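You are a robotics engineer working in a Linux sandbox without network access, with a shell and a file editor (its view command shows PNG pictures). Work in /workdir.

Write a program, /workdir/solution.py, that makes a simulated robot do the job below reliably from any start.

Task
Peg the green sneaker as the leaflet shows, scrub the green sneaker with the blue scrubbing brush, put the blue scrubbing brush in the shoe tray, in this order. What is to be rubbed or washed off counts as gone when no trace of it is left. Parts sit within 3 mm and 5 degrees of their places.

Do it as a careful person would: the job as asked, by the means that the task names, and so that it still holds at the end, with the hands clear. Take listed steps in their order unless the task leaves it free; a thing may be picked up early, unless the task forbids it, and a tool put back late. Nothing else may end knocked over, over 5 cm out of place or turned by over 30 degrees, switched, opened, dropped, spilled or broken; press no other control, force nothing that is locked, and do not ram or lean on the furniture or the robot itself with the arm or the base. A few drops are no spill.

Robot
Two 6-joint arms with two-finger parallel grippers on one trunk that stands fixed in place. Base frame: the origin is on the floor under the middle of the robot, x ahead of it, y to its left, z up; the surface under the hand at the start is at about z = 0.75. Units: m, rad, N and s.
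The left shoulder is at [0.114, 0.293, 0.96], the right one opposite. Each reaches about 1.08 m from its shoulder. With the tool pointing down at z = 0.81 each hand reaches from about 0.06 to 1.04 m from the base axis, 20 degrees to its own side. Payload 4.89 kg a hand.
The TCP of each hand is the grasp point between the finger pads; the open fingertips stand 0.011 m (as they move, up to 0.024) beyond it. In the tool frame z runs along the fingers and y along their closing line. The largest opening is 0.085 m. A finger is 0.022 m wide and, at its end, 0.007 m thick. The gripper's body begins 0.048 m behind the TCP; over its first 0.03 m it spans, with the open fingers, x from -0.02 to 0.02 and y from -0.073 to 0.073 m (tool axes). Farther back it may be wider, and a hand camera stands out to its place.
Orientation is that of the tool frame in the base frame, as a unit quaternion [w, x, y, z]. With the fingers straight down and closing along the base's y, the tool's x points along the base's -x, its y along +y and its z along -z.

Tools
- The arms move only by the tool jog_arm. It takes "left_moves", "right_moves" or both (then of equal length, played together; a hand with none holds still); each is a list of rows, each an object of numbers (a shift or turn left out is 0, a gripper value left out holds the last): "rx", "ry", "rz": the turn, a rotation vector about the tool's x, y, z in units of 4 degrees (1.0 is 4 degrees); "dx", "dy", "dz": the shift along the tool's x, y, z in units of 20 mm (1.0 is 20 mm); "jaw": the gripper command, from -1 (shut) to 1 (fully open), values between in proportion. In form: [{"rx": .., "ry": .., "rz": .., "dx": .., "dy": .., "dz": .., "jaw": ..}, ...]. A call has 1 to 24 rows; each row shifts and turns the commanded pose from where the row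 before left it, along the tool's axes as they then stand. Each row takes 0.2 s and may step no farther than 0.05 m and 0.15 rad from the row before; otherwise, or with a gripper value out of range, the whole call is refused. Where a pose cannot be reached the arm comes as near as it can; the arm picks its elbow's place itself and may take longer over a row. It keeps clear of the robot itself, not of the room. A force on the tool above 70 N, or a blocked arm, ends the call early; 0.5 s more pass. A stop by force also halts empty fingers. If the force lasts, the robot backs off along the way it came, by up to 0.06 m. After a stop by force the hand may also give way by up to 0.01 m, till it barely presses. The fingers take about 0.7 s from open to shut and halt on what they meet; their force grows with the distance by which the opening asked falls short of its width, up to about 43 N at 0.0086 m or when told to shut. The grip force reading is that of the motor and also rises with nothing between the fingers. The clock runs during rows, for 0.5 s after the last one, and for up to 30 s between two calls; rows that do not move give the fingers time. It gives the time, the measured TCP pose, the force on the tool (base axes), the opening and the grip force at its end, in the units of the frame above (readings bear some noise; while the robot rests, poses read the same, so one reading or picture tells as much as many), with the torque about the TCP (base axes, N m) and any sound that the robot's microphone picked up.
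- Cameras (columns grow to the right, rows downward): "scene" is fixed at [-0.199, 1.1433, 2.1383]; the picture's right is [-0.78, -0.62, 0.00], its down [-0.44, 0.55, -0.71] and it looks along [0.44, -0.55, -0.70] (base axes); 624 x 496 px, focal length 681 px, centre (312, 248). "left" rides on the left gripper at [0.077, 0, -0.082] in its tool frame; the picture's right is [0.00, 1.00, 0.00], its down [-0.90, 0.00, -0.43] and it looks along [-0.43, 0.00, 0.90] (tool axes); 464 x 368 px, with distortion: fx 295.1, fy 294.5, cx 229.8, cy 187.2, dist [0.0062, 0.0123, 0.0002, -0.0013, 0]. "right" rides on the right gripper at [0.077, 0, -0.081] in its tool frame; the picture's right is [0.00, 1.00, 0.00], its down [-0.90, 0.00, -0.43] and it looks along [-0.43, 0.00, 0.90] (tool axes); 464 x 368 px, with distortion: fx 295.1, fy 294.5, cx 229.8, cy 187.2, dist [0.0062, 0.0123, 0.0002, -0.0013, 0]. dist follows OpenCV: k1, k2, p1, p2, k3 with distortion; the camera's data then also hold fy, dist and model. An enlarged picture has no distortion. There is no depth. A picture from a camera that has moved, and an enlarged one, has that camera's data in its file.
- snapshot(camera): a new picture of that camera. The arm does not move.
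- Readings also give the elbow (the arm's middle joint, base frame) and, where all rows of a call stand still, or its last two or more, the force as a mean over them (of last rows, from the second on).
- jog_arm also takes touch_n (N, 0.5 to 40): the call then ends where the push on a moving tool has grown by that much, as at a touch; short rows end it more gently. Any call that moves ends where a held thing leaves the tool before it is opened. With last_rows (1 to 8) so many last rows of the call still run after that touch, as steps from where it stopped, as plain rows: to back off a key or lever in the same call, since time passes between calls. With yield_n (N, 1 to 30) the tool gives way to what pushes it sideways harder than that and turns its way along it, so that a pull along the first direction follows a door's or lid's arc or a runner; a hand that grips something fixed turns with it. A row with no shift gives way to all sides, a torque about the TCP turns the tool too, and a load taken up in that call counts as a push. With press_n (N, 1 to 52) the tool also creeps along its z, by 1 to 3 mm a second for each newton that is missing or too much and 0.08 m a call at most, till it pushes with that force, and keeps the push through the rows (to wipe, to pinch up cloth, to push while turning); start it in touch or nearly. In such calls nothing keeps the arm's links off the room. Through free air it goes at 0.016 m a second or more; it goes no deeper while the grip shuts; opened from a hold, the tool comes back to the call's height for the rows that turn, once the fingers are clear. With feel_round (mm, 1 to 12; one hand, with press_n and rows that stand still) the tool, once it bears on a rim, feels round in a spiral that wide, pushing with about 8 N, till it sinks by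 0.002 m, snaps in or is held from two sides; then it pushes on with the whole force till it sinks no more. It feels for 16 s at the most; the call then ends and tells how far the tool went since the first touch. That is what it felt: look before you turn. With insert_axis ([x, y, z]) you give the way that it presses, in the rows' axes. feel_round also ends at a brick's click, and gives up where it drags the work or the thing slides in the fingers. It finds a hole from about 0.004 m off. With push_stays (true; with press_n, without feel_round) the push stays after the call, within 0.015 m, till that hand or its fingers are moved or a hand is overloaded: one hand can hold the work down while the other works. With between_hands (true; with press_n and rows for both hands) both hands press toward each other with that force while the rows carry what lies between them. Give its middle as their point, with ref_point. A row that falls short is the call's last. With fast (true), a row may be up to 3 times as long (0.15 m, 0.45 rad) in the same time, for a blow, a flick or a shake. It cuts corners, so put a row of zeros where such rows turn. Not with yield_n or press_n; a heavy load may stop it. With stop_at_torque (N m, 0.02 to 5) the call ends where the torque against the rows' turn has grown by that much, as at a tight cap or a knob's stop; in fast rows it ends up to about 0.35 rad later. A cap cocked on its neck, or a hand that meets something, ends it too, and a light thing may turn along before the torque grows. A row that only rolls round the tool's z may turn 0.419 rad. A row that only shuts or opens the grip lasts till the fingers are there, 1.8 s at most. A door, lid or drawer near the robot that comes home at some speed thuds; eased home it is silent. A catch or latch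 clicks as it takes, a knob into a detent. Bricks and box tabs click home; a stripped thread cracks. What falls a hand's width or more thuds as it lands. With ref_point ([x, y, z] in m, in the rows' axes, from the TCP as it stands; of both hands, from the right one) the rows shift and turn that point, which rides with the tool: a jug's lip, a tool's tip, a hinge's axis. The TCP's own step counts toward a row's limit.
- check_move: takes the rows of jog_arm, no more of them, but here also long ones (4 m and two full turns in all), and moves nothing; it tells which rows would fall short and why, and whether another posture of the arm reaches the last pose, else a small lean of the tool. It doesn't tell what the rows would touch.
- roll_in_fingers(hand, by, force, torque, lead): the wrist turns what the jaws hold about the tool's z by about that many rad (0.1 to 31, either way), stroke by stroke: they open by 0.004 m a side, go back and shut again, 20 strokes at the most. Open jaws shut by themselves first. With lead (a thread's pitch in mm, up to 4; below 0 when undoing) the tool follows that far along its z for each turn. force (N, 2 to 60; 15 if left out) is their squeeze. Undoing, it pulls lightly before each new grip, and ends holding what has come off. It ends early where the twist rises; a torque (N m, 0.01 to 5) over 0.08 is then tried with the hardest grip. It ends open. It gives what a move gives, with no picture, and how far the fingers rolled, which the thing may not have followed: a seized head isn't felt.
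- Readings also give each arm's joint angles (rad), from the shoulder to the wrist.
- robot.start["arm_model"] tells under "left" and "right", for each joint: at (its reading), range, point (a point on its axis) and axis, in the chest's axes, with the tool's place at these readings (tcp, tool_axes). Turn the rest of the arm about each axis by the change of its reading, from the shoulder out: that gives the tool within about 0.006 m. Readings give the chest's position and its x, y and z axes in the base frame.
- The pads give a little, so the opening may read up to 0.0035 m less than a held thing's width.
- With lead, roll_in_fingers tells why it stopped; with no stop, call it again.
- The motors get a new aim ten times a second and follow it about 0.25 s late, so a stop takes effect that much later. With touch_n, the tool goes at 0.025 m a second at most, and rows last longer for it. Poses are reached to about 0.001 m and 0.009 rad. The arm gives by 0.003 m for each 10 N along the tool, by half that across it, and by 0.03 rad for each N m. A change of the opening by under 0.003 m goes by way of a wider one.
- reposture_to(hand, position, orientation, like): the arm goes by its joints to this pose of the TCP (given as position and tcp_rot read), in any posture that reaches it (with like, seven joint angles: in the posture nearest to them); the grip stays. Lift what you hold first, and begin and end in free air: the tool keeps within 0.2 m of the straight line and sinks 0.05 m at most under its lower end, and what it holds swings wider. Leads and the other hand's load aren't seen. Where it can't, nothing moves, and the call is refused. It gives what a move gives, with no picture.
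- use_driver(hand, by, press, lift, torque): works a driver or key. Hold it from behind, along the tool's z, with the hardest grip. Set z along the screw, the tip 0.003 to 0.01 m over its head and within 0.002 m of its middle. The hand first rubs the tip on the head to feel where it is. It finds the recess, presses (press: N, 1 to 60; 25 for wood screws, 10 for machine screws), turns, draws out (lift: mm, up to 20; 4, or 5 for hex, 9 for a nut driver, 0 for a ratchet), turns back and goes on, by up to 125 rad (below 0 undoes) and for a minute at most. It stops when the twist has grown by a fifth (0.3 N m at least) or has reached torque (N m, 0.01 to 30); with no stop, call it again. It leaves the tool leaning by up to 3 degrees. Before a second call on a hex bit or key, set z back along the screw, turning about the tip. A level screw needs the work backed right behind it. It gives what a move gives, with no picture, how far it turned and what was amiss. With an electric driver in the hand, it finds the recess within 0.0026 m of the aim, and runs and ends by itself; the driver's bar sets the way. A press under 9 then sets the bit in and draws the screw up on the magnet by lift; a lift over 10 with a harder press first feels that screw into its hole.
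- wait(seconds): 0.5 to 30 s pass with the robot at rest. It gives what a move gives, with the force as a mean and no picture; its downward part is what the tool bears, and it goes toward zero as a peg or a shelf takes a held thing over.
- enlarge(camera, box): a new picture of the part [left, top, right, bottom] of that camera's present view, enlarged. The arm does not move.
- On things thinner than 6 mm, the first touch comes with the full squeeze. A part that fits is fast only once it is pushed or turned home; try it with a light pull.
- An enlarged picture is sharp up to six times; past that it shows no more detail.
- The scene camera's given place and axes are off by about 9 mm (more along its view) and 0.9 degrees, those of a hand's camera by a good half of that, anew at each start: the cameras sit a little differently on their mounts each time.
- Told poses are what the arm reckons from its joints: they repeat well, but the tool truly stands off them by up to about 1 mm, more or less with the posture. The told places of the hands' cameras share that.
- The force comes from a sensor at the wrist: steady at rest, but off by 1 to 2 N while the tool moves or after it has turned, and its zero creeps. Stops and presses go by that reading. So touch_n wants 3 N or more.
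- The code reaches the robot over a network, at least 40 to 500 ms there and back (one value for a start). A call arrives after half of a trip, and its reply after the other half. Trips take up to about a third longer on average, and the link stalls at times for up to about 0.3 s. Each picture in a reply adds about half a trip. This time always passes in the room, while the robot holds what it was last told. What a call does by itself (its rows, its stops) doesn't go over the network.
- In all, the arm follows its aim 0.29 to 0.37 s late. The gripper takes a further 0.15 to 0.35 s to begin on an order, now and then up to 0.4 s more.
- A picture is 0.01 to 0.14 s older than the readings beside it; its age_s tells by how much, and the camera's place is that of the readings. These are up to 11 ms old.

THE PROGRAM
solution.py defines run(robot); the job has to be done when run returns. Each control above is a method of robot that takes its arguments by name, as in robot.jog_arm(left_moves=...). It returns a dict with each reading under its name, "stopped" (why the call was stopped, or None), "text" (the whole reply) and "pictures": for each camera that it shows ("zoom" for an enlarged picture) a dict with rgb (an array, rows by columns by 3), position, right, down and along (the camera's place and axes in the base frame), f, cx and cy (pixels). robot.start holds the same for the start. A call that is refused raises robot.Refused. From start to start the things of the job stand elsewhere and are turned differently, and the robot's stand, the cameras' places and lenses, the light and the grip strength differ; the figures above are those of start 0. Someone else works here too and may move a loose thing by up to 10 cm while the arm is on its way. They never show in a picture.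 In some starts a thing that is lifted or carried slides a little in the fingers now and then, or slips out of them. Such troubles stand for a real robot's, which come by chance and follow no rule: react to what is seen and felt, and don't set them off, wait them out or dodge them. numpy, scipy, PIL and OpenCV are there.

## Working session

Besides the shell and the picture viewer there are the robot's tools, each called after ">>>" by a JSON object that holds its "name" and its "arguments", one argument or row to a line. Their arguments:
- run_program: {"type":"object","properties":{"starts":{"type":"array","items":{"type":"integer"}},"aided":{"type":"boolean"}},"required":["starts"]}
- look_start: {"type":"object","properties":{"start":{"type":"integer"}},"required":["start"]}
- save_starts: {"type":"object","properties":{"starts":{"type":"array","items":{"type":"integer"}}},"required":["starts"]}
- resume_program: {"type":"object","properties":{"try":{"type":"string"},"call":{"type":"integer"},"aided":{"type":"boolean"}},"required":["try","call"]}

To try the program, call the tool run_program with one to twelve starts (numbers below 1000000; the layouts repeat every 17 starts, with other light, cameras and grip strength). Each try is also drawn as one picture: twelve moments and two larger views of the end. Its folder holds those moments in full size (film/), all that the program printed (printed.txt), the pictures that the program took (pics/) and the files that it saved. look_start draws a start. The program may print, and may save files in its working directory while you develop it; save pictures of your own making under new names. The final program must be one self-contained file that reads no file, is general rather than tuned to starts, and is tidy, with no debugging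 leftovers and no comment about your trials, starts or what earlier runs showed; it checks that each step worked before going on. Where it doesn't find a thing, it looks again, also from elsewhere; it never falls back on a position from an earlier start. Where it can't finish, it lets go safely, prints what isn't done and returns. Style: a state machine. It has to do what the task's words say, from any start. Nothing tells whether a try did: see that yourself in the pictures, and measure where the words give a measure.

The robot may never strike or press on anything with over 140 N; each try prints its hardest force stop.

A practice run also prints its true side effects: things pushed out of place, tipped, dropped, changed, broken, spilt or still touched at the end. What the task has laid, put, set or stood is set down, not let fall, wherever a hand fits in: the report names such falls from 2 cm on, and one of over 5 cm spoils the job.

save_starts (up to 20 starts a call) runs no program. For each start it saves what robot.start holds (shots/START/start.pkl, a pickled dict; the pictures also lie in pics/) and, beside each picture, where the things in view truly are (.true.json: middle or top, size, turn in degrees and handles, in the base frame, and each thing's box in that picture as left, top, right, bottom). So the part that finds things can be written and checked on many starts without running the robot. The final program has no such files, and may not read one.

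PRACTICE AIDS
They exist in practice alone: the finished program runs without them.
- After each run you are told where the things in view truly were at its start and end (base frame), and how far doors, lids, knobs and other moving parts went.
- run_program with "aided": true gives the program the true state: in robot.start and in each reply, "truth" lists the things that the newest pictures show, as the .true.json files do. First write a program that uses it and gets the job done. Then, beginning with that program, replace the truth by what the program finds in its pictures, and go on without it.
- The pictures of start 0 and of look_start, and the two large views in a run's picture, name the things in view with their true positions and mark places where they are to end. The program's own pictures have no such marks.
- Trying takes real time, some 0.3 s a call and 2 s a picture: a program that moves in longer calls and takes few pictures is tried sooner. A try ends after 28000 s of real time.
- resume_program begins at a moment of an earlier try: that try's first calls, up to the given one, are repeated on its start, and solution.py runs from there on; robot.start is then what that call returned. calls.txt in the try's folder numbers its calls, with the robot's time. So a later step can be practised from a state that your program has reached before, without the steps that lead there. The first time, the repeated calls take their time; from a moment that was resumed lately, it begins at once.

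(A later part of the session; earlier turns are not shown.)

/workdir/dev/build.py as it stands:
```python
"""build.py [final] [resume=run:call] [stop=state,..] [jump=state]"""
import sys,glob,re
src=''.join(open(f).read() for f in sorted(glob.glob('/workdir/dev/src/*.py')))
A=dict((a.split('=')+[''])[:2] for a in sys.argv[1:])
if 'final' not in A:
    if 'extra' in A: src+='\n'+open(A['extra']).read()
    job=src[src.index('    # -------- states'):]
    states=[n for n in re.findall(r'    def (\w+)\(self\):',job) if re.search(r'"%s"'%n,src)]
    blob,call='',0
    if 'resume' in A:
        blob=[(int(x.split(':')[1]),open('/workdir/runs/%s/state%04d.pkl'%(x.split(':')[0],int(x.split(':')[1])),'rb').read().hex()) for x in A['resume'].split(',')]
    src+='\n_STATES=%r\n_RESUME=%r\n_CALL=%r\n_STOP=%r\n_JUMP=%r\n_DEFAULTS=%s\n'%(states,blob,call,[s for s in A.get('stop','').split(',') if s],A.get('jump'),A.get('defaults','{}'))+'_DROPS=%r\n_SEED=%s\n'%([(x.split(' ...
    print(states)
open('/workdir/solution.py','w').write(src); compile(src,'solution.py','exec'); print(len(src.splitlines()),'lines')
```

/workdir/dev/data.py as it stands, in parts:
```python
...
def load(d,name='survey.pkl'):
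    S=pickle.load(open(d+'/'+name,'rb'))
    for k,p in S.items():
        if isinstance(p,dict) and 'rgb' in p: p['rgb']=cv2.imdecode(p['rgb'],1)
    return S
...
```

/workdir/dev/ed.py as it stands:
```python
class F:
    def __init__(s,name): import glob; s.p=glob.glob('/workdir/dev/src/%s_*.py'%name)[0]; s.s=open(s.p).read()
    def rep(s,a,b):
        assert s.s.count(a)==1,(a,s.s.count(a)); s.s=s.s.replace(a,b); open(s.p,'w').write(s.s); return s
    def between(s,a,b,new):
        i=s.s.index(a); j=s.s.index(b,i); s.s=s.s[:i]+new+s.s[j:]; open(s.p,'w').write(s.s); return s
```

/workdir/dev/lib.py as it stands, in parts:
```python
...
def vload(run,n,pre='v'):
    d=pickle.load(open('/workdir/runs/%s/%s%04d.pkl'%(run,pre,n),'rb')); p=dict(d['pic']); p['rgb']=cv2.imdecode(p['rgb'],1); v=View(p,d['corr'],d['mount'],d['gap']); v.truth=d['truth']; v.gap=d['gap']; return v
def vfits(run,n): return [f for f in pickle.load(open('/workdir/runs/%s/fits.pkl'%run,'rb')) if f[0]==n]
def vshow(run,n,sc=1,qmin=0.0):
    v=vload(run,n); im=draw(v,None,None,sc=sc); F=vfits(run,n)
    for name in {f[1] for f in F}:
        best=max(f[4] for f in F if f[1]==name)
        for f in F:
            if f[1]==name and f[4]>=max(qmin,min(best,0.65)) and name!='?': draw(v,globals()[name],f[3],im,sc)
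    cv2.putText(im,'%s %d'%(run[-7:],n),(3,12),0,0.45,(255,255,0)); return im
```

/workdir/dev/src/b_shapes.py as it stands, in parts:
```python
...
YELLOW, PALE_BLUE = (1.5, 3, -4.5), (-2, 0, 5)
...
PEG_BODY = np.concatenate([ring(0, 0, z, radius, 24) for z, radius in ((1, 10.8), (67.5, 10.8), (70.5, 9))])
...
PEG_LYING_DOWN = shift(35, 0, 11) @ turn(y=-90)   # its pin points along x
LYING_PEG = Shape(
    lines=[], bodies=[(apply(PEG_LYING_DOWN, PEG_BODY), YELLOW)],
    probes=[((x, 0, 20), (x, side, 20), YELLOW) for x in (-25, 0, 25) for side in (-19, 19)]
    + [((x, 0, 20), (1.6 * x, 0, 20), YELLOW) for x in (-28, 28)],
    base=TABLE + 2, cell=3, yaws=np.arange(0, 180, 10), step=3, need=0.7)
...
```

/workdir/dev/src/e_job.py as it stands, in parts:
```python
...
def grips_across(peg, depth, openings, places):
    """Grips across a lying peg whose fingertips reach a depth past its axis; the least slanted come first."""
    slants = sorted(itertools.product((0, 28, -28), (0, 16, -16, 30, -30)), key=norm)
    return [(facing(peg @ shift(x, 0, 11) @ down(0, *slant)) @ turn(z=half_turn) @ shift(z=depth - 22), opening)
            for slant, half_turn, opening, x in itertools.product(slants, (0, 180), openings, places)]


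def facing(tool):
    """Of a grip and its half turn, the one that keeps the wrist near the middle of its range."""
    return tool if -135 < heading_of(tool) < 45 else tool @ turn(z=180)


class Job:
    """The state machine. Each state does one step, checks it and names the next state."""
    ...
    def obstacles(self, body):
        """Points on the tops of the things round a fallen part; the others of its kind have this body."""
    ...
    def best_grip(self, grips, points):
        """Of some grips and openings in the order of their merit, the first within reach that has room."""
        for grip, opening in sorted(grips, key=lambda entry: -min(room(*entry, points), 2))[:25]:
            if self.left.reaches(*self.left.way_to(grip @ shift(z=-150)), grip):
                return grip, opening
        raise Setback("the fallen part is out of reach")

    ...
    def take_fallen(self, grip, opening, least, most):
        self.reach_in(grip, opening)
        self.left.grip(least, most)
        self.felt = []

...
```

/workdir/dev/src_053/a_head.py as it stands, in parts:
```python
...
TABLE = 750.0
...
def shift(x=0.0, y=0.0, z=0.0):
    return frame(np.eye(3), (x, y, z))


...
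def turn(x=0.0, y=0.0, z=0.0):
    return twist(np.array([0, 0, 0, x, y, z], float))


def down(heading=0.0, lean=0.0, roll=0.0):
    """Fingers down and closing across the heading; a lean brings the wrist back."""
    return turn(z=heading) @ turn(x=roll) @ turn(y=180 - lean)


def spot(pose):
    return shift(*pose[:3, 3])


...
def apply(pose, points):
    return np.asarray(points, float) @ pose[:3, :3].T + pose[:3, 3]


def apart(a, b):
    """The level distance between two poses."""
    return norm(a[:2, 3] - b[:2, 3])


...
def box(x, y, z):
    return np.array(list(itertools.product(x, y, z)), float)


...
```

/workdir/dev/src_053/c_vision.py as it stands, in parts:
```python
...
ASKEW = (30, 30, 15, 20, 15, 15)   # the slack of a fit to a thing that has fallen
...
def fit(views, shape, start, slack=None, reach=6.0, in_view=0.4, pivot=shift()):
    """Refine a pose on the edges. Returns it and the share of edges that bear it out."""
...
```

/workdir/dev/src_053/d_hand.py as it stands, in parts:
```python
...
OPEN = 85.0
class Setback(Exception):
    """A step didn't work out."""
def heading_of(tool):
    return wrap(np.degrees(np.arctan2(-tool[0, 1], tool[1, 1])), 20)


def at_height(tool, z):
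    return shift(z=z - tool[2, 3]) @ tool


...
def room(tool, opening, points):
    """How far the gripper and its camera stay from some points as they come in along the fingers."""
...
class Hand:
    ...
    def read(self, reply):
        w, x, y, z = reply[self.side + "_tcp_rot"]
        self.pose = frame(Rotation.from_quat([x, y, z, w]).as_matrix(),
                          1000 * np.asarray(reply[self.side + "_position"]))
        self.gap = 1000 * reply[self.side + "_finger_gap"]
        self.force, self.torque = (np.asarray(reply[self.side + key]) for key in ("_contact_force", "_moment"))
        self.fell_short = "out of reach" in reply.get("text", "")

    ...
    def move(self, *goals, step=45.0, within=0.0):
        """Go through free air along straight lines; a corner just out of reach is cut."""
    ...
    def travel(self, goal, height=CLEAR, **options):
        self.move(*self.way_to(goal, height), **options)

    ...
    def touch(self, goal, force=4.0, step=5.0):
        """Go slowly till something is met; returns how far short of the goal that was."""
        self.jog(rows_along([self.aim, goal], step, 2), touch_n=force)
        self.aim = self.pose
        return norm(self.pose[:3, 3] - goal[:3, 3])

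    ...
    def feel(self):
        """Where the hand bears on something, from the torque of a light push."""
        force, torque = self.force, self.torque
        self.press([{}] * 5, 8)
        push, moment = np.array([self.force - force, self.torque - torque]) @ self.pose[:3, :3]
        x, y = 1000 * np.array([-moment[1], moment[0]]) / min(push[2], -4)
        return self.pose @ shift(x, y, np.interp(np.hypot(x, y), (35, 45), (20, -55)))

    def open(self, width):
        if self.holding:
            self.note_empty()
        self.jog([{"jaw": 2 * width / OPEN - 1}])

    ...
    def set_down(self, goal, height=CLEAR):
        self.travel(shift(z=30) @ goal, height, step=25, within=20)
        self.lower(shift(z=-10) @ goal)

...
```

View /tmp/m.png

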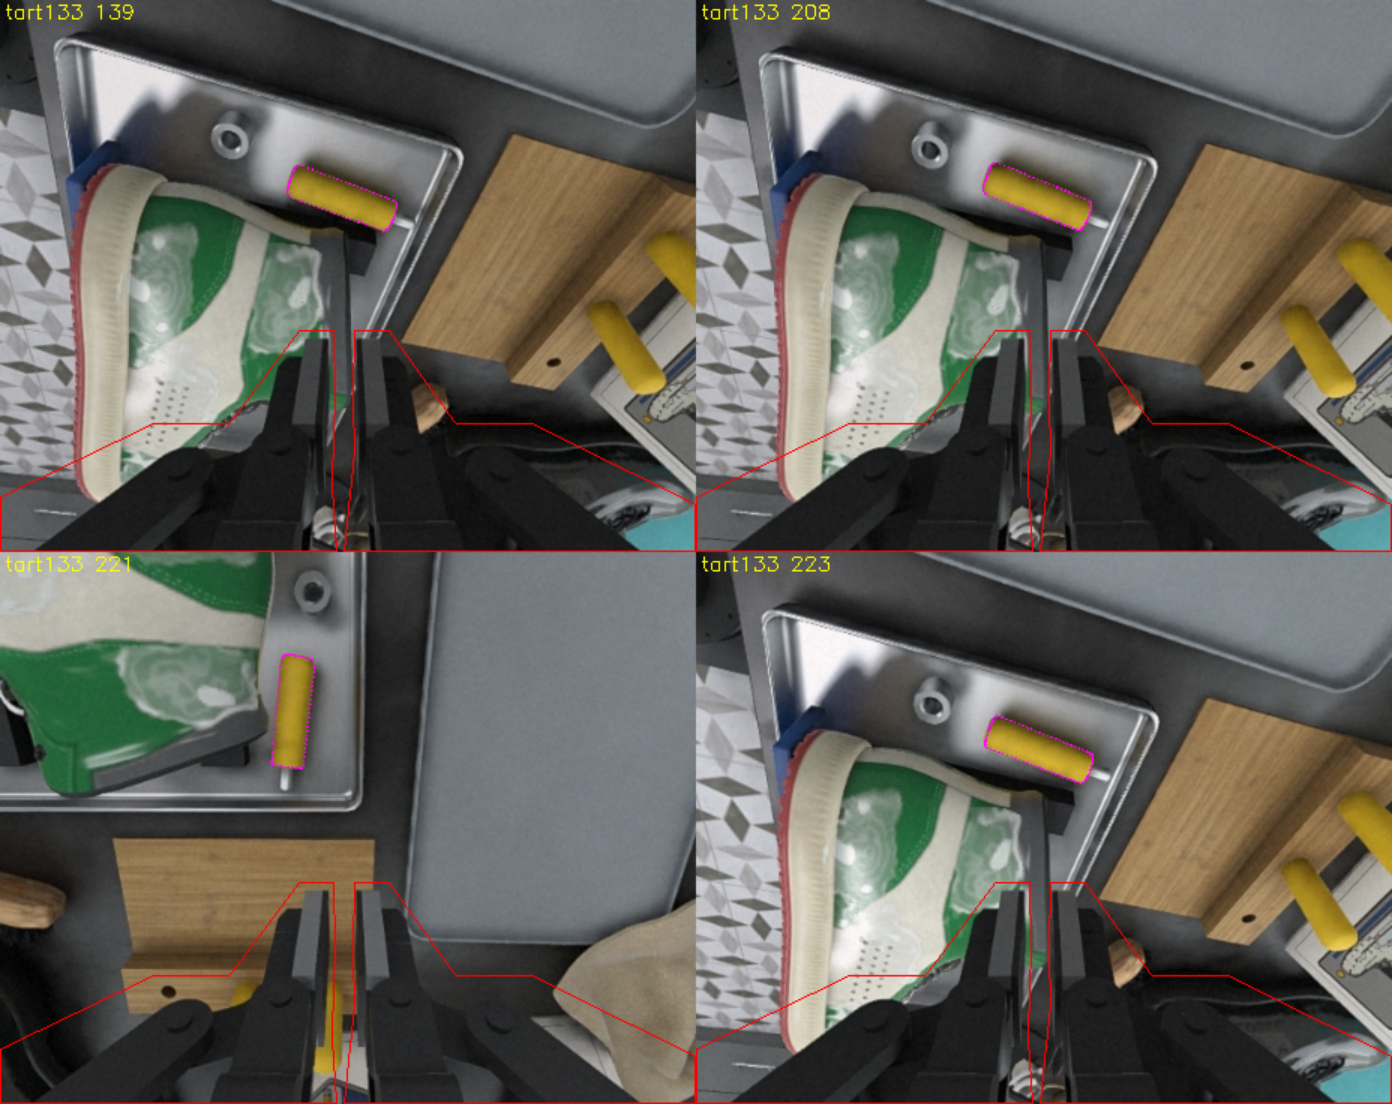

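>>> {"name": "resume_program", "arguments": {
  "try": "054_start134",
  "call": 38
}}

```text
start 134: the program ran to its end; ended at 122 s after 28 calls; force stops 0; side effects: none; picture: runs/055_start134/film.png
truly, at the start (base frame, m): scrubbing cradle middle [0.665, 0.165, 0.779], turned -90.0 degrees; rest bar middle [0.83, 0.272, 0.763], turned -2.0 degrees; rest bar middle [0.884, 0.27, 0.763], turned -2.0 degrees; holding peg middle [0.938, 0.333, 0.802], turned -92.0 degrees; holding peg middle [0.936, 0.268, 0.802], turned -92.0 degrees; holding peg middle [0.933, 0.203, 0.802], turned -92.0 degrees; green sneaker middle [0.71, 0.504, 0.804], turned 0.0 degrees; blue scrubbing brush middle [0.569, -0.286, 0.765], turned 91.0 degrees; black-bristled shoe brush middle [0.831, 0.07, 0.768], turned -108.0 degrees; new stud middle [0.628, 0.673, 0.776], turned -90.0 degrees; right red sneaker middle [0.785, -0.196, 0.801], turned -41.0 degrees; brass wire brush middle [0.822, -0.101, 0.76], turned -83.0 degrees
truly, at the end (base frame, m): scrubbing cradle middle [0.665, 0.165, 0.779], turned -90.0 degrees; rest bar middle [0.666, 0.114, 0.763], turned 90.0 degrees; rest bar middle [0.843, 0.271, 0.763], turned -3.0 degrees; holding peg middle [0.939, 0.333, 0.802], turned -93.0 degrees; holding peg middle [0.936, 0.268, 0.802], turned -93.0 degrees; holding peg middle [0.933, 0.203, 0.802], turned -93.0 degrees; green sneaker middle [0.71, 0.504, 0.804], turned 0.0 degrees; blue scrubbing brush middle [0.569, -0.286, 0.765], turned 91.0 degrees; black-bristled shoe brush middle [0.831, 0.07, 0.768], turned -108.0 degrees; new stud middle [0.628, 0.673, 0.776], turned -90.0 degrees; right red sneaker middle [0.785, -0.196, 0.801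], turned -41.0 degrees; brass wire brush middle [0.822, -0.101, 0.76], turned -83.0 degrees
Not done: pegging the sneaker; scrubbing the sneaker; putting the brush in the tray
```

```bash
cd /workdir/dev; W=150 ./lg 055_start134 38 60 | grep "jog l\|STATE\|SETB" | head -14; cat > /tmp/r.py <<E
exec(open('/workdir/dev/src/e_job.py').read())
def st(run,n):
    name,d=pickle.load(open('/workdir/runs/%s/state%04d.pkl'%(run,n),'rb')); j=Job.__new__(Job); j.__dict__.update(d); return j
def show(run,n,peg):
    j=st(run,n); print('felt',[f.mean(0) for f in j.felt], 'in cradle',(inv(j.cradle)@peg)[:3,3])
    floor = apply(at_height(spot(peg), TABLE + 2), box(range(-64, 65, 4), range(-64, 65, 4), (0,)))
    for felt in (j.felt,[]):
        j.felt=felt; P=np.r_[j.obstacles(PEG_BODY),floor]
        G=grips_across(peg, 3, (36, 30), (0, -14, 14, -27, 27)); R=[room(*g,P) for g in G]
        for i in np.argsort(R)[::-1][:4]: print('  room %.1f'%R[i],'open',G[i][1],'pos',G[i][0][:3,3],'z axis',G[i][0][:3,2],'head',round(heading_of(G[i][0])))
E
./py <<E
exec(open('/tmp/r.py').read())
show('054_start133',217,shift(641.5,163.9,753)@turn(z=-8.6))
show('054_start133',133,shift(644.4,156.6,753)@turn(z=-8.6))
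E
W=150 ./lg 054_start133 115 133 | grep -v "jog r\|askew\|fit TRAY\|fit CRADLE\|fit PEG" | awk '!(/fit LYING/ && s[$1]++)'
```

```text
 38 0.0 STATE take_bar
 39 66.3 jog l 4 [841.3 169.3 998.2] F [-0.6,0.0,-0.1] M [-0.01,-0.08,-0.01] gap 0.0444 0.0 
 41 68.5 jog l 1 -0.05882352941176472 [841.8 169.9 997.6] F [-0.2,-0.1,-0.2] M [0.01,-0.03,-0.01] gap 0.0405 0.1 
 42 72.3 jog l 14 [879.2 238.4 864. ] F [-1.5,-0.2,1.7] M [-0.14,-0.16,0.17] gap 0.0405 0.1 
 44 74.0 jog l 2 [879.1 238.4 828.4] F [-1.4,-0.2,1.8] M [-0.12,-0.13,0.19] gap 0.0405 0.1 
 45 76.5 jog l 8 {'touch_n': 5} [879.5 238.2 789. ] F [-0.2,-0.4,0.2] M [0.06,0.01,0.0] gap 0.0405 0.0 
 46 78.2 jog l 1 -1.0 [879.7 238.2 789.5] F [-0.3,-1.0,2.3] M [0.35,-0.02,-0.01] gap 0.0304 23.8 
 47 80.3 jog l 6 [839.7 239.2 791.7] F [0.1,-0.5,-0.9] M [0.05,0.02,0.0] gap 0.0304 23.7 
 48 81.8 jog l 2 {'touch_n': 4.0} [840. 239.1 789.6] F [0.3,-0.4,0.1] M [-0.04,-0.01,0.0] gap 0.0304 23.7 row 2 (left touch 
 49 83.3 jog l 1 0.03529411764705892 [840. 239.1 789.6] F [0.1,0.0,-0.2] M [0.01,0.0,0.0] gap 0.0449 0.0 
 50 85.0 jog l 4 [839.4 239.2 839.2] F [0.1,0.1,-0.4] M [-0.01,0.01,0.0] gap 0.0444 0.0 
 50 85.0 STATE take_bar
 51 89.2 jog l 15 [842.4 170.1 997.8] F [1.6,0.4,-1.1] M [0.09,0.21,-0.18] gap 0.0444 0.1 
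 53 92.1 jog l 1 -0.05882352941176472 [842.5 170.5 997.5] F [1.8,0.2,-1.2] M [0.12,0.24,-0.17] gap 0.0405 0.0 
 115 175.7 STATE retrieve_peg
 116 178.9 jog l 10 [ 661.7 420.5 1067.6] F [1.6,0.3,-0.8] M [-0.04,0.27,-0.01] gap 0.0 32.6 
 118 181.2 jog l 6 [687.2 197.4 977.5] F [1.2,0.3,-0.2] M [-0.02,0.23,-0.02] gap 0.0 32.2 
 120 184.9 jog l 10 [651.8 190.3 975.5] F [-0.3,0.3,-0.8] M [-0.09,-0.02,0.03] gap 0.0 31.8 
 121 184.9 fit LYING_PEG (643.2 143.7 754.2 | yaw -0.6 tilt 5.3) q 0.67 d [ 0.5 -0.9 -3.5 -0.5 1.1 -0.3]
 122 187.3 jog l 6 [ 596.1 201.1 1037.5] F [0.5,0.6,-1.0] M [-0.08,0.1,-0.03] gap 0.0 32.0 
 124 190.8 jog l 10 [656.3 194.9 960.5] F [-1.0,0.3,-1.0] M [-0.08,-0.07,0.07] gap 0.0 31.7 
 125 190.8 fit LYING_PEG (641.6 144.2 757.1 | yaw -1.7 tilt 7.3) q 0.77 d [-0.7 -4.9 1.6 -6. 6.9 5.8]
 128 193.1 jog l 1 -0.8117647058823529 [655.9 194.9 960.6] F [-0.8,0.0,-0.8] M [-0.04,-0.05,0.06] gap 0.008 0.1 
 129 197.0 jog l 16 [678.4 218.1 897. ] F [3.0,1.4,1.7] M [-0.05,0.38,-0.2] gap 0.008 0.1 
 130 202.6 jog l 24 {'touch_n': 5} [665.5 158.4 794.9] F [0.1,0.6,2.0] M [-0.09,-0.01,-0.01] gap 0.008 0.7 
 131 203.7 jog l 2 {'touch_n': 5} [665.6 158.2 794.8] F [-0.8,0.4,1.9] M [-0.12,-0.06,0.04] gap 0.008 0.9 row 2 (left touch 
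 132 205.9 jog l 7 {'press_n': 5} [676.9 179.1 788.4] F [-1.1,0.3,1.9] M [0.02,-0.06,0.04] gap 0.008 0.1 
 133 208.4 jog l 9 [689.3 238.5 891.1] F [-0.3,-0.1,-0.6] M [-0.03,-0.02,0.0] gap 0.008 0.0 
 133 208.4 STATE retrieve_pegTraceback (most recent call last):
  File "/workdir/dev/_t15018.py", line 3, in <module>
    show('054_start133',217,shift(641.5,163.9,753)@turn(z=-8.6))
    ~~~~^^^^^^^^^^^^^^^^^^^^^^^^^^^^^^^^^^^^^^^^^^^^^^^^^^^^^^^^
  File "<string>", line 5, in show
  File "<string>", line 3, in st
FileNotFoundError: [Errno 2] No such file or directory: '/workdir/runs/054_start133/state0217.pkl'
```

```bash
cd /workdir/dev; W=150 ./lg 054_start128 205 392 | grep -v "jog r\|askew\|fit TRAY\|fit CRADLE\|fit PEG" | awk '!(/fit LYING/ && s[$1]++)' | grep "LYING\|touch_n\|press_n\|SETB\|FORCED"; grep "fit CRADLE" ../runs/054_start128/log.txt | sed -n '1p;$p'; ./py <<E
ims=[vshow('054_start128',n,1,0.8) for n in (216,218,323,325)]
cv2.imwrite('/tmp/m.png',cv2.cvtColor(cv2.resize(np.vstack([np.hstack(ims[:2]),np.hstack(ims[2:])]),None,fx=1.5,fy=1.5),cv2.COLOR_RGB2BGR))
E
```

```text
 205 357.3 FORCED DROP
 207 363.2 SETBACK the left hand lost what it held
 218 380.3 fit LYING_PEG (787.8 -99.5 770.4 | yaw 169.7 tilt 3.0) q 0.74 d [-17.9 -1.3 -11.4 -9.2 3.2 0.3]
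 222 390.9 jog l 24 {'touch_n': 5} [ 531.6 -125.2 839.1] F [0.1,0.6,0.3] M [-0.03,0.03,-0.02] gap 0.036 0.1 row 15 (left touch 
 223 392.8 jog l 5 {'press_n': 8} [ 532.1 -126. 838.7] F [-0.4,-0.2,6.5] M [-0.11,-0.02,-0.04] gap 0.0367 0.4 
 225 395.7 SETBACK the left hand met something on its way down
 236 414.8 fit LYING_PEG (530.7 -123.9 750.2 | yaw 30.7 tilt 10.4) q 0.89 d [-3.3 0.5 -6.5 10.7 5.8 -1.4]
 240 425.9 jog l 24 {'touch_n': 5} [ 489.7 -150.1 804.7] F [1.8,1.1,-0.1] M [-0.16,0.21,0.0] gap 0.036 0.0 row 21 (left touch 
 241 427.8 jog l 5 {'press_n': 8} [ 495.7 -145.9 790. ] F [-0.6,0.2,0.6] M [-0.06,0.02,-0.01] gap 0.036 0.1 
 242 430.2 SETBACK the left hand met something on its way down
 253 448.8 fit LYING_PEG (530.6 -123.1 751.3 | yaw 31.5 tilt 13.8) q 0.94 d [-13.8 -10.1 -27.8 6. 8.4 -3.3]
 257 457.9 jog l 24 {'touch_n': 5} [593.7 -87.8 849.4] F [-1.1,1.1,1.1] M [-0.02,-0.01,-0.02] gap 0.0355 0.0 row 10 (left touch 
 258 459.8 jog l 5 {'press_n': 8} [593.8 -88.6 848.8] F [0.7,1.4,7.1] M [-0.07,-0.1,0.04] gap 0.0364 0.6 
 259 461.3 SETBACK the left hand met something on its way down
 270 480.8 fit LYING_PEG (532.8 -125.8 753.0 | yaw 31.8 tilt 6.8) q 0.93 d [-3.8 -2.1 -2.4 -7.7 7.2 -1.1]
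 275 493.6 jog l 24 {'touch_n': 5} [555.7 -88.2 794.5] F [0.0,-0.3,0.5] M [0.07,-0.04,-0.01] gap 0.0079 0.0 row 24 (left touch 
 276 495.5 jog l 5 {'press_n': 8} [554.3 -92.6 789.4] F [-1.3,2.4,4.1] M [0.03,-0.09,0.05] gap 0.0076 0.0 
 277 498.0 SETBACK the left hand met something on its way down
 288 516.5 fit LYING_PEG (530.6 -121.6 755.0 | yaw 31.9 tilt 18.1) q 0.99 d [-11.7 -8.2 -24.3 9.7 5.6 -2.6]
 293 529.8 jog l 24 {'touch_n': 5} [553.9 -92.8 789.4] F [-0.3,0.3,1.0] M [-0.02,-0.06,0.02] gap 0.0079 0.2 row 24 (left touch 
 294 532.3 jog l 8 {'press_n': 5} [534.5 -76.1 781.6] F [0.1,0.3,0.0] M [-0.02,-0.01,0.0] gap 0.0079 0.0 
 295 534.9 SETBACK something is in the left hand's way
 307 555.2 fit LYING_PEG (528.8 -124.6 749.1 | yaw 34.7 tilt 9.7) q 0.93 d [-4.8 -3.7 -9.1 -6.8 3.5 0.5]
 312 567.7 jog l 24 {'touch_n': 5} [ 480.1 -133.9 787. ] F [-0.5,0.1,0.4] M [0.02,0.01,-0.02] gap 0.0079 0.0 row 24 (left touch 
 313 569.5 jog l 5 {'press_n': 8} [ 483.3 -134.3 786.2] F [-2.7,-0.2,6.0] M [-0.01,-0.2,0.01] gap 0.0084 0.6 
 314 572.0 SETBACK the left hand met something on its way down
 325 591.4 fit LYING_PEG (529.3 -117.0 752.1 | yaw 35.0 tilt 23.9) q 0.98 d [ -8.2 -2.6 -14.6 16.2 6.3 -2.5]
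 330 603.9 jog l 24 {'touch_n': 5} [551.3 -90.2 790.1] F [0.3,0.0,2.8] M [-0.02,0.03,-0.01] gap 0.0079 0.6 
 331 605.1 jog l 2 {'touch_n': 5} [551.2 -91.1 789.8] F [-0.8,0.5,1.2] M [-0.09,-0.07,0.02] gap 0.0079 0.1 row 2 (left touch 
 332 607.8 jog l 9 {'press_n': 5} [525.8 -74.9 777.6] F [-0.6,-0.4,-0.2] M [0.02,-0.08,0.03] gap 0.0079 0.2 
 339 622.2 fit LYING_PEG (527.3 -122.5 750.5 | yaw 33.8 tilt 17.3) q 0.95 d [-4.7 1.1 -8.2 16.7 4.2 -0.7]
 344 634.5 jog l 24 {'touch_n': 5} [551.9 -92.6 788.6] F [-0.1,0.8,1.9] M [-0.09,-0.05,0.06] gap 0.0079 0.6 
 345 635.7 jog l 2 {'touch_n': 5} [551.7 -92.9 788.3] F [0.7,-0.2,1.8] M [0.02,0.05,-0.08] gap 0.0079 0.4 row 2 (left touch 
 346 638.4 jog l 9 {'press_n': 5} [526.1 -76. 777.8] F [0.7,-0.3,0.1] M [0.03,0.04,-0.08] gap 0.0079 0.0 
 353 654.2 fit LYING_PEG (527.2 -131.8 753.0 | yaw 35.1 tilt 5.0) q 0.97 d [-3.9 -1.8 -5.2 -2.2 5.8 -0.9]
 360 667.0 jog l 24 {'touch_n': 5} [547.8 -99.6 789.3] F [-0.3,0.4,3.2] M [-0.01,-0.04,0.02] gap 0.0079 0.8 
 361 668.2 jog l 2 {'touch_n': 5} [ 547.9 -100.3 789.4] F [-0.3,-0.1,1.2] M [0.04,-0.05,0.02] gap 0.0079 0.3 row 2 (left touch 
 362 670.9 jog l 9 {'press_n': 5} [522. -84. 779.1] F [0.1,0.0,0.1] M [0.01,-0.01,-0.01] gap 0.0079 0.1 
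 369 685.3 fit LYING_PEG (522.5 -137.2 752.3 | yaw 37.8 tilt 13.8) q 1.00 d [ -3. -3.3 -2.4 -14.2 6.5 -0.6]
 374 698.0 jog l 24 {'touch_n': 5} [ 482.3 -144.2 791.7] F [0.4,-0.2,2.1] M [0.03,0.09,0.01] gap 0.0079 0.9 row 24 (left touch 
 375 700.7 jog l 9 {'press_n': 5} [ 466.5 -121.5 782.2] F [0.8,-0.5,0.8] M [0.07,0.15,0.05] gap 0.0079 0.1 
 382 717.3 fit LYING_PEG (786.2 -97.4 772.6 | yaw 170.1 tilt 8.9) q 0.76 d [-14.6 1.6 -8.6 -1.9 7.2 2.1]
 386 724.9 jog l 24 {'touch_n': 5} [779.3 -97.3 904.9] F [0.1,-0.4,-0.4] M [0.06,0.02,0.01] gap 0.036 0.0 row 5 (left touch 
 387 726.8 jog l 5 {'press_n': 8} [778.9 -98.1 896.7] F [-3.8,-0.8,7.9] M [0.32,-0.17,0.1] gap 0.036 0.3 
 389 729.1 SETBACK the left hand met something on its way down
  19   33.0      fit CRADLE (550.4 167.2 749.8 | yaw -89.7 tilt 0.1) q 0.71 d [-0.8 -7.6 -0.2  0.1 -0.1  3.3]
 282  504.4      fit CRADLE (550.7 168.0 749.7 | yaw -89.9 tilt 0.4) q 0.63 d [-0.5 -0.  -0.3  0.3 -0.2 -0. ]
```

View /tmp/m.png

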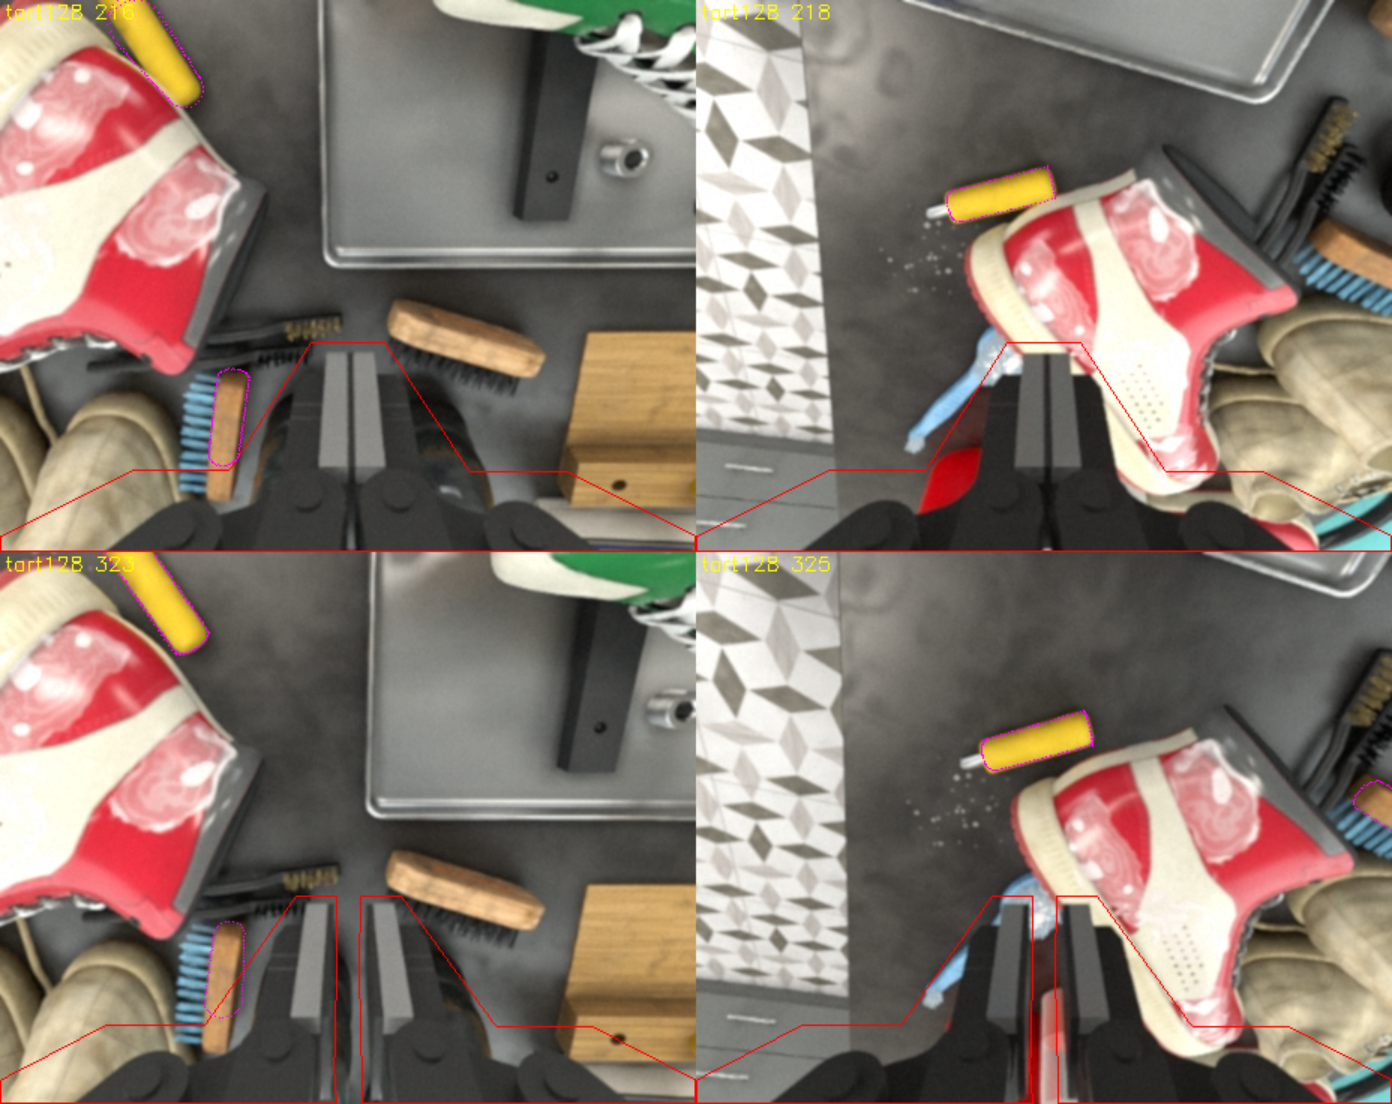

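```bash
cd /workdir/dev; python - <<E
exec(open('/workdir/dev/ed.py').read())
b=F('b'); e=F('e')
e.between('def grips_across','def facing','''def grips_across(peg):
    """Grips and openings across a lying peg; the least slanted come first."""
    slants = sorted(itertools.product((0, 28, -28), (0, 16, -16, 30, -30)), key=norm)
    return [(facing(peg @ shift(x, 0, 11) @ down(0, *slant)) @ turn(z=half_turn) @ shift(z=-19), opening)
            for slant, half_turn, opening, x in itertools.product(slants, (0, 180), (36, 30), (0, -14, 14, -27, 27))]


def grips_endwise(peg):
    """Grips from end to end, on either side of the pin, for a peg that lies against something."""
    return [(facing(peg @ turn(z=side) @ shift(-16, 0, 4) @ down(0, lean)) @ turn(z=half_turn) @ shift(z=-26), OPEN)
            for lean, half_turn, side in itertools.product((13, 0, -13), (0, 180), (90, -90))]


''')
e.between('    def reach_in','    def hover_over','''    def take_fallen(self, grip, opening, least, most):
        """Come in slowly along the fingers, up to 9 mm past a grip; what is met too soon is kept in mind."""
        hand, start = self.left, grip @ shift(z=-150)
        hand.open(opening)
        hand.travel(start)
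        if hand.touch(grip @ shift(z=9), 5) > 15:
            self.felt.append(apply(hand.feel(), box(range(-30, 31, 5), (0,), (0, 10, 20))))
            hand.move(start, step=15)
            raise Setback("the left hand met something on its way down")
        hand.grip(least, most)
        self.felt = []

''')
e.between('        grip = self.best_grip(grips_across(peg, 3','        return "retrieve_peg"\n\n    def stand','''        across, endwise = grips_across(peg), grips_endwise(peg)
        grip, opening = self.best_grip(endwise + across if self.felt else across + endwise, np.r_[points, floor])
        self.take_fallen(grip, opening, *((66, 74) if opening == OPEN else (18, 25)))
        carried = inv(peg) @ hand.aim
        hand.move(hand.aim @ shift(z=-110), step=15)
        hand.set_down(rest @ carried, 935)
''')
E
ls ../runs/054_start133/state* | tail -22 | tr '\n' ' ' | sed 's/..\/runs\/054_start133\///g'; cat > /tmp/r.py <<E
exec(open('/workdir/dev/src/e_job.py').read())
def st(run,n):
    name,d=pickle.load(open('/workdir/runs/%s/state%04d.pkl'%(run,n),'rb')); j=Job.__new__(Job); j.__dict__.update(d); return j
def show(run,n,peg):
    j=st(run,n); print('felt',[f.mean(0) for f in j.felt], 'in cradle',(inv(j.cradle)@peg)[:3,3])
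    floor = apply(at_height(spot(peg), TABLE + 2), box(range(-64, 65, 4), range(-64, 65, 4), (0,)))
    P=np.r_[j.obstacles(PEG_BODY),floor]
    for G in (grips_across(peg),grips_endwise(peg)):
        R=[room(*g,P) for g in G]
        for i in np.argsort(R)[::-1][:4]: print('  room %.1f'%R[i],'open',G[i][1],'pos',G[i][0][:3,3],'z axis',G[i][0][:3,2],'head',round(heading_of(G[i][0])))
E
./py <<E
exec(open('/tmp/r.py').read())
show('054_start133',133,shift(644.4,156.6,753)@turn(z=-8.6))
show('054_start133',133,shift(642,144,753)@turn(z=-1))
show('054_start128',230,shift(530.7,-123.9,753)@turn(z=30.7))
# lying peg shares with a weaker tint
for r,ns in (('054_start128',(216,218)),('054_start128',(323,325)),('054_start133',(119,121)),('054_start133',(123,125)),('054_start133',(137,139))):
    V=[vload(r,n) for n in ns]; seen=[]
    for f in vfits(r,ns[1]):
        if f[1]=='LYING_PEG' and f[4]>0.6 and all(apart(f[3],s)>20 for s in seen):
            seen.append(f[3]); print(r,ns,f[3][:3,3],round(f[4],2),[round(fit(V,LYING_PEG._replace(bodies=[(LYING_PEG.bodies[0][0],np.array(YELLOW)/k)]),f[2],ASKEW,12)[1],2) for k in (1,2,3,4)])
E
```

```text
state0133.pkl state0149.pkl state0151.pkl state0169.pkl state0171.pkl state0187.pkl state0189.pkl state0202.pkl state0216.pkl state0231.pkl state0245.pkl state0259.pkl state0272.pkl state0285.pkl state0298.pkl state0311.pkl state0324.pkl state0337.pkl state0350.pkl state0363.pkl state0376.pkl state0389.pkl felt [] in cradle [-142.18   51.84    2.29]
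  room -0.2 open 30 pos [680.61 155.8  780.13] z axis [-0.5  -0.17 -0.85] head 171
  room -0.2 open 30 pos [680.61 155.8  780.13] z axis [-0.5  -0.17 -0.85] head -9
  room -0.6 open 30 pos [679.92 151.23 780.78] z axis [-0.46  0.07 -0.88] head 171
  room -0.6 open 30 pos [679.92 151.23 780.78] z axis [-0.46  0.07 -0.88] head -9
  room -0.5 open 85.0 pos [647.67 178.2  782.33] z axis [-0.03 -0.22 -0.97] head -99
  room -0.9 open 85.0 pos [647.67 178.2  782.33] z axis [-0.03 -0.22 -0.97] head 81
  room -6.8 open 85.0 pos [646.79 172.42 783.  ] z axis [-0. -0. -1.] head -99
  room -10.8 open 85.0 pos [642.88 146.56 782.33] z axis [-0.03 -0.22 -0.97] head -99
felt [] in cradle [-129.56   49.52    2.27]
  room -3.7 open 30 pos [669.16 153.03 780.45] z axis [-0.01 -0.5  -0.87] head -1
  room -3.7 open 36 pos [669.16 153.03 780.45] z axis [-0.01 -0.5  -0.87] head 179
  room -3.7 open 30 pos [669.16 153.03 780.45] z axis [-0.01 -0.5  -0.87] head 179
  room -3.7 open 36 pos [669.16 153.03 780.45] z axis [-0.01 -0.5  -0.87] head -1
  room -3.4 open 85.0 pos [642.38 165.85 782.33] z axis [-0.   -0.22 -0.97] head -91
  room -3.4 open 85.0 pos [642.38 165.85 782.33] z axis [-0.   -0.22 -0.97] head 89
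  room -12.8 open 85.0 pos [642.28 160.   783.  ] z axis [-0. -0. -1.] head -91
  room -15.2 open 85.0 pos [641.82 133.85 782.33] z axis [-0.   -0.22 -0.97] head 89
felt [array([ 540.09, -139.18,  808.8 ])] in cradle [291.66 -20.12   3.  ]
  room 2.7 open 36 pos [ 499.81 -142.24  780.78] z axis [ 0.4   0.24 -0.88] head 31
  room 2.7 open 30 pos [ 499.81 -142.24  780.78] z axis [ 0.4   0.24 -0.88] head 31
  room 2.7 open 36 pos [ 499.81 -142.24  780.78] z axis [ 0.4   0.24 -0.88] head -149
  room 2.7 open 30 pos [ 499.81 -142.24  780.78] z axis [ 0.4   0.24 -0.88] head -149
  room 9.0 open 85.0 pos [ 522.53 -110.14  783.  ] z axis [ 0. -0. -1.] head -59
  room 9.0 open 85.0 pos [ 522.53 -110.14  783.  ] z axis [ 0. -0. -1.] head 121
  room 5.4 open 85.0 pos [ 519.55 -105.11  782.33] z axis [ 0.11 -0.19 -0.97] head 121
  room 3.6 open 85.0 pos [ 519.55 -105.11  782.33] z axis [ 0.11 -0.19 -0.97] head -59
054_start128 (216, 218) [787.78 -99.46 770.42] 0.74 [np.float64(0.74), np.float64(0.5), np.float64(0.12), np.float64(0.0)]
054_start128 (216, 218) [ 530.37 -123.2   751.4 ] 0.89 [np.float64(0.89), np.float64(0.91), np.float64(0.75), np.float64(0.44)]
054_start128 (323, 325) [ 529.26 -117.04  752.15] 0.98 [np.float64(0.98), np.float64(0.98), np.float64(0.91), np.float64(0.64)]
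054_start133 (119, 121) [643.25 143.69 754.19] 0.67 [np.float64(0.67), np.float64(0.72), np.float64(0.68), np.float64(0.38)]
054_start133 (123, 125) [641.61 144.15 757.1 ] 0.77 [np.float64(0.77), np.float64(0.78), np.float64(0.58), np.float64(0.41)]
054_start133 (137, 139) [644.42 156.61 754.8 ] 0.91 [np.float64(0.91), np.float64(0.93), np.float64(0.85), np.float64(0.72)]
```

```bash
cd /workdir/dev; python - <<E
exec(open('/workdir/dev/ed.py').read())
b=F('b'); e=F('e')
e.rep("itertools.product((13, 0, -13), (0, 180), (90, -90))","itertools.product((13, 24, 0, -13), (0, 180), (90, -90))")
b.rep("bodies=[(apply(PEG_LYING_DOWN, PEG_BODY), YELLOW)]","bodies=[(apply(PEG_LYING_DOWN, PEG_BODY), np.divide(YELLOW, 2))]")
E
./py <<E
exec(open('/tmp/r.py').read())
show('054_start133',133,shift(644.4,156.6,753)@turn(z=-8.6))
show('054_start133',133,shift(642,144,753)@turn(z=-1))
E
python build.py resume=054_start133:115,054_start128:212 stop=take_peg
```

```text
felt [] in cradle [-142.18   51.84    2.29]
  room -0.2 open 30 pos [680.61 155.8  780.13] z axis [-0.5  -0.17 -0.85] head 171
  room -0.2 open 30 pos [680.61 155.8  780.13] z axis [-0.5  -0.17 -0.85] head -9
  room -0.6 open 30 pos [679.92 151.23 780.78] z axis [-0.46  0.07 -0.88] head 171
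  room -0.6 open 30 pos [679.92 151.23 780.78] z axis [-0.46  0.07 -0.88] head -9
  room 3.2 open 85.0 pos [648.37 182.88 780.75] z axis [-0.06 -0.4  -0.91] head -99
  room 3.2 open 85.0 pos [648.37 182.88 780.75] z axis [-0.06 -0.4  -0.91] head 81
  room -0.5 open 85.0 pos [647.67 178.2  782.33] z axis [-0.03 -0.22 -0.97] head -99
  room -0.9 open 85.0 pos [647.67 178.2  782.33] z axis [-0.03 -0.22 -0.97] head 81
felt [] in cradle [-129.56   49.52    2.27]
  room -3.7 open 30 pos [669.16 153.03 780.45] z axis [-0.01 -0.5  -0.87] head -1
  room -3.7 open 36 pos [669.16 153.03 780.45] z axis [-0.01 -0.5  -0.87] head 179
  room -3.7 open 30 pos [669.16 153.03 780.45] z axis [-0.01 -0.5  -0.87] head 179
  room -3.7 open 36 pos [669.16 153.03 780.45] z axis [-0.01 -0.5  -0.87] head -1
  room 2.0 open 85.0 pos [642.46 170.57 780.75] z axis [-0.01 -0.41 -0.91] head -91
  room 2.0 open 85.0 pos [642.46 170.57 780.75] z axis [-0.01 -0.41 -0.91] head 89
  room -3.4 open 85.0 pos [642.38 165.85 782.33] z axis [-0.   -0.22 -0.97] head -91
  room -3.4 open 85.0 pos [642.38 165.85 782.33] z axis [-0.   -0.22 -0.97] head 89
['survey', 'check_bars', 'take_bar', 'set_bar', 'retrieve_bar', 'check_sneaker', 'retrieve_sneaker', 'take_sneaker', 'lay_sneaker', 'check_pegs', 'take_peg', 'set_peg', 'retrieve_peg', 'stand_peg', 'take_brush', 'hand_over', 'retrieve_brush', 'scrub', 'inspect', 'stow', 'check_tray']
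1478 lines
```

>>> {"name": "resume_program", "arguments": {
  "try": "054_start133",
  "call": 115
}}

```text
start 133: the program ran to its end; ended at 423 s after 168 calls; force stops 0; side effects: none; picture: runs/056_start133/film.png
truly, at the start (base frame, m): scrubbing cradle middle [0.592, 0.016, 0.779], turned -90.0 degrees; rest bar middle [0.754, 0.12, 0.763], turned -1.0 degrees; rest bar middle [0.808, 0.12, 0.763], turned -1.0 degrees; holding peg middle [0.86, 0.184, 0.802], turned -91.0 degrees; holding peg middle [0.86, 0.119, 0.802], turned -91.0 degrees; holding peg middle [0.859, 0.054, 0.802], turned -91.0 degrees; green sneaker middle [0.655, 0.354, 0.804], turned -2.0 degrees; blue scrubbing brush middle [0.589, -0.503, 0.765], turned -111.0 degrees; new stud middle [0.578, 0.523, 0.776], turned -90.0 degrees; shoe tray middle [0.655, 0.354, 0.756], turned -92.0 degrees; new stud middle [0.632, 0.523, 0.776], turned -90.0 degrees; new stud middle [0.578, 0.577, 0.776], turned -90.0 degrees; stud block middle [0.605, 0.55, 0.759], turned -90.0 degrees; new stud middle [0.632, 0.577, 0.776], turned -90.0 degrees; black-bristled shoe brush middle [0.781, -0.081, 0.768], turned -108.0 degrees; brass wire brush middle [0.772, -0.251, 0.76], turned -83.0 degrees
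truly, at the end (base frame, m): scrubbing cradle middle [0.592, 0.016, 0.779], turned -90.0 degrees; rest bar middle [0.592, -0.035, 0.763], turned 90.0 degrees; rest bar middle [0.592, 0.115, 0.763], turned 90.0 degrees; holding peg middle [0.86, 0.184, 0.802], turned -91.0 degrees; holding peg middle [0.86, 0.119, 0.802], turned -91.0 degrees; holding peg middle [0.621, 0.141, 0.765], turned -90.0 degrees; green sneaker middle [0.588, 0.015, 0.822], turned -90.0 degrees; blue scrubbing brush middle [0.589, -0.503, 0.765], turned -111.0 degrees; new stud middle [0.578, 0.523, 0.776], turned -90.0 degrees; shoe tray middle [0.655, 0.355, 0.756], turned -92.0 degrees; new stud middle [0.632, 0.523, 0.776], turned -90.0 degrees; new stud middle [0.578, 0.577, 0.776], turned -90.0 degrees; stud block middle [0.605, 0.55, 0.759], turned -90.0 degrees; new stud middle [0.632, 0.577, 0.776], turned -90.0 degrees; black-bristled shoe brush middle [0.781, -0.081, 0.768], turned -108.0 degrees; brass wire brush middle [0.772, -0.251, 0.76], turned -83.0 degrees
truly, parts that move: soap pump slides from 0 (shut) to 10 (open) mm: -0 at the start, -0 to -0 on the way, -0 at the end
Setback in retrieve_peg: the left hand shut to 0 mm, not on the thing
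Setback in retrieve_peg: what has fallen wasn't seen
Setback in retrieve_peg: what has fallen wasn't seen
Setback in retrieve_peg: what has fallen wasn't seen
Setback in retrieve_peg: what has fallen wasn't seen
Setback in retrieve_peg: what has fallen wasn't seen
Setback in retrieve_peg: what has fallen wasn't seen
Not done: pegging the sneaker; scrubbing the sneaker; putting the brush in the tray
```

>>> {"name": "resume_program", "arguments": {
  "try": "054_start128",
  "call": 212
}}

```text
start 128: the program ran to its end; ended at 539 s after 80 calls; force stops 0; side effects: none; picture: runs/057_start128/film.png
truly, at the start (base frame, m): scrubbing cradle middle [0.551, 0.167, 0.779], turned -90.0 degrees; rest bar middle [0.727, 0.246, 0.763], turned -176.0 degrees; rest bar middle [0.795, 0.27, 0.763], turned 1.0 degrees; holding peg middle [0.847, 0.336, 0.802], turned -89.0 degrees; holding peg middle [0.847, 0.271, 0.802], turned -89.0 degrees; holding peg middle [0.848, 0.206, 0.802], turned -89.0 degrees; green sneaker middle [0.593, 0.52, 0.804], turned -1.0 degrees; blue scrubbing brush middle [0.539, -0.353, 0.765], turned -111.0 degrees; worn stud middle [0.543, 0.863, 0.91], turned -90.0 degrees; new stud middle [0.528, 0.673, 0.776], turned -90.0 degrees; worn stud middle [0.593, 0.863, 0.91], turned -90.0 degrees; new stud middle [0.528, 0.727, 0.776], turned -90.0 degrees; new stud middle [0.582, 0.673, 0.776], turned -90.0 degrees; stud block middle [0.555, 0.7, 0.759], turned -90.0 degrees; new stud middle [0.582, 0.727, 0.776], turned -90.0 degrees; shoe tray middle [0.593, 0.519, 0.756], turned -91.0 degrees
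truly, at the end (base frame, m): scrubbing cradle middle [0.551, 0.167, 0.779], turned -90.0 degrees; rest bar middle [0.551, 0.115, 0.763], turned -90.0 degrees; holding peg middle [0.846, 0.334, 0.802], turned 37.0 degrees; holding peg middle [0.847, 0.27, 0.802], turned -89.0 degrees; holding peg middle [0.528, 0.329, 0.8], turned -101.0 degrees; green sneaker middle [0.548, 0.167, 0.822], turned -90.0 degrees; blue scrubbing brush middle [0.539, -0.353, 0.765], turned -111.0 degrees; shoe tray top [0.591, 0.521, 0.754], turned -91.0 degrees; new stud middle [0.528, 0.673, 0.776], turned -90.0 degrees; new stud middle [0.528, 0.727, 0.776], turned -90.0 degrees; new stud middle [0.582, 0.673, 0.776], turned -90.0 degrees; stud block middle [0.555, 0.7, 0.759], turned -90.0 degrees; new stud middle [0.582, 0.727, 0.776], turned -90.0 degrees; shoe tray middle [0.591, 0.521, 0.756], turned -91.0 degrees
truly, parts that move: soap pump slides from 0 (shut) to 10 (open) mm: -0 at the start, -0 to -0 on the way, -0 at the end; white cleaner spray button slides from 0 (shut) to 4 (open) mm: -0 at the start, -0 to -0 on the way, -0 at the end
Setback in retrieve_peg: the left hand met something on its way down
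Setback in retrieve_peg: the left hand shut to 0 mm, not on the thing
Not done: pegging the sneaker; scrubbing the sneaker; putting the brush in the tray
```

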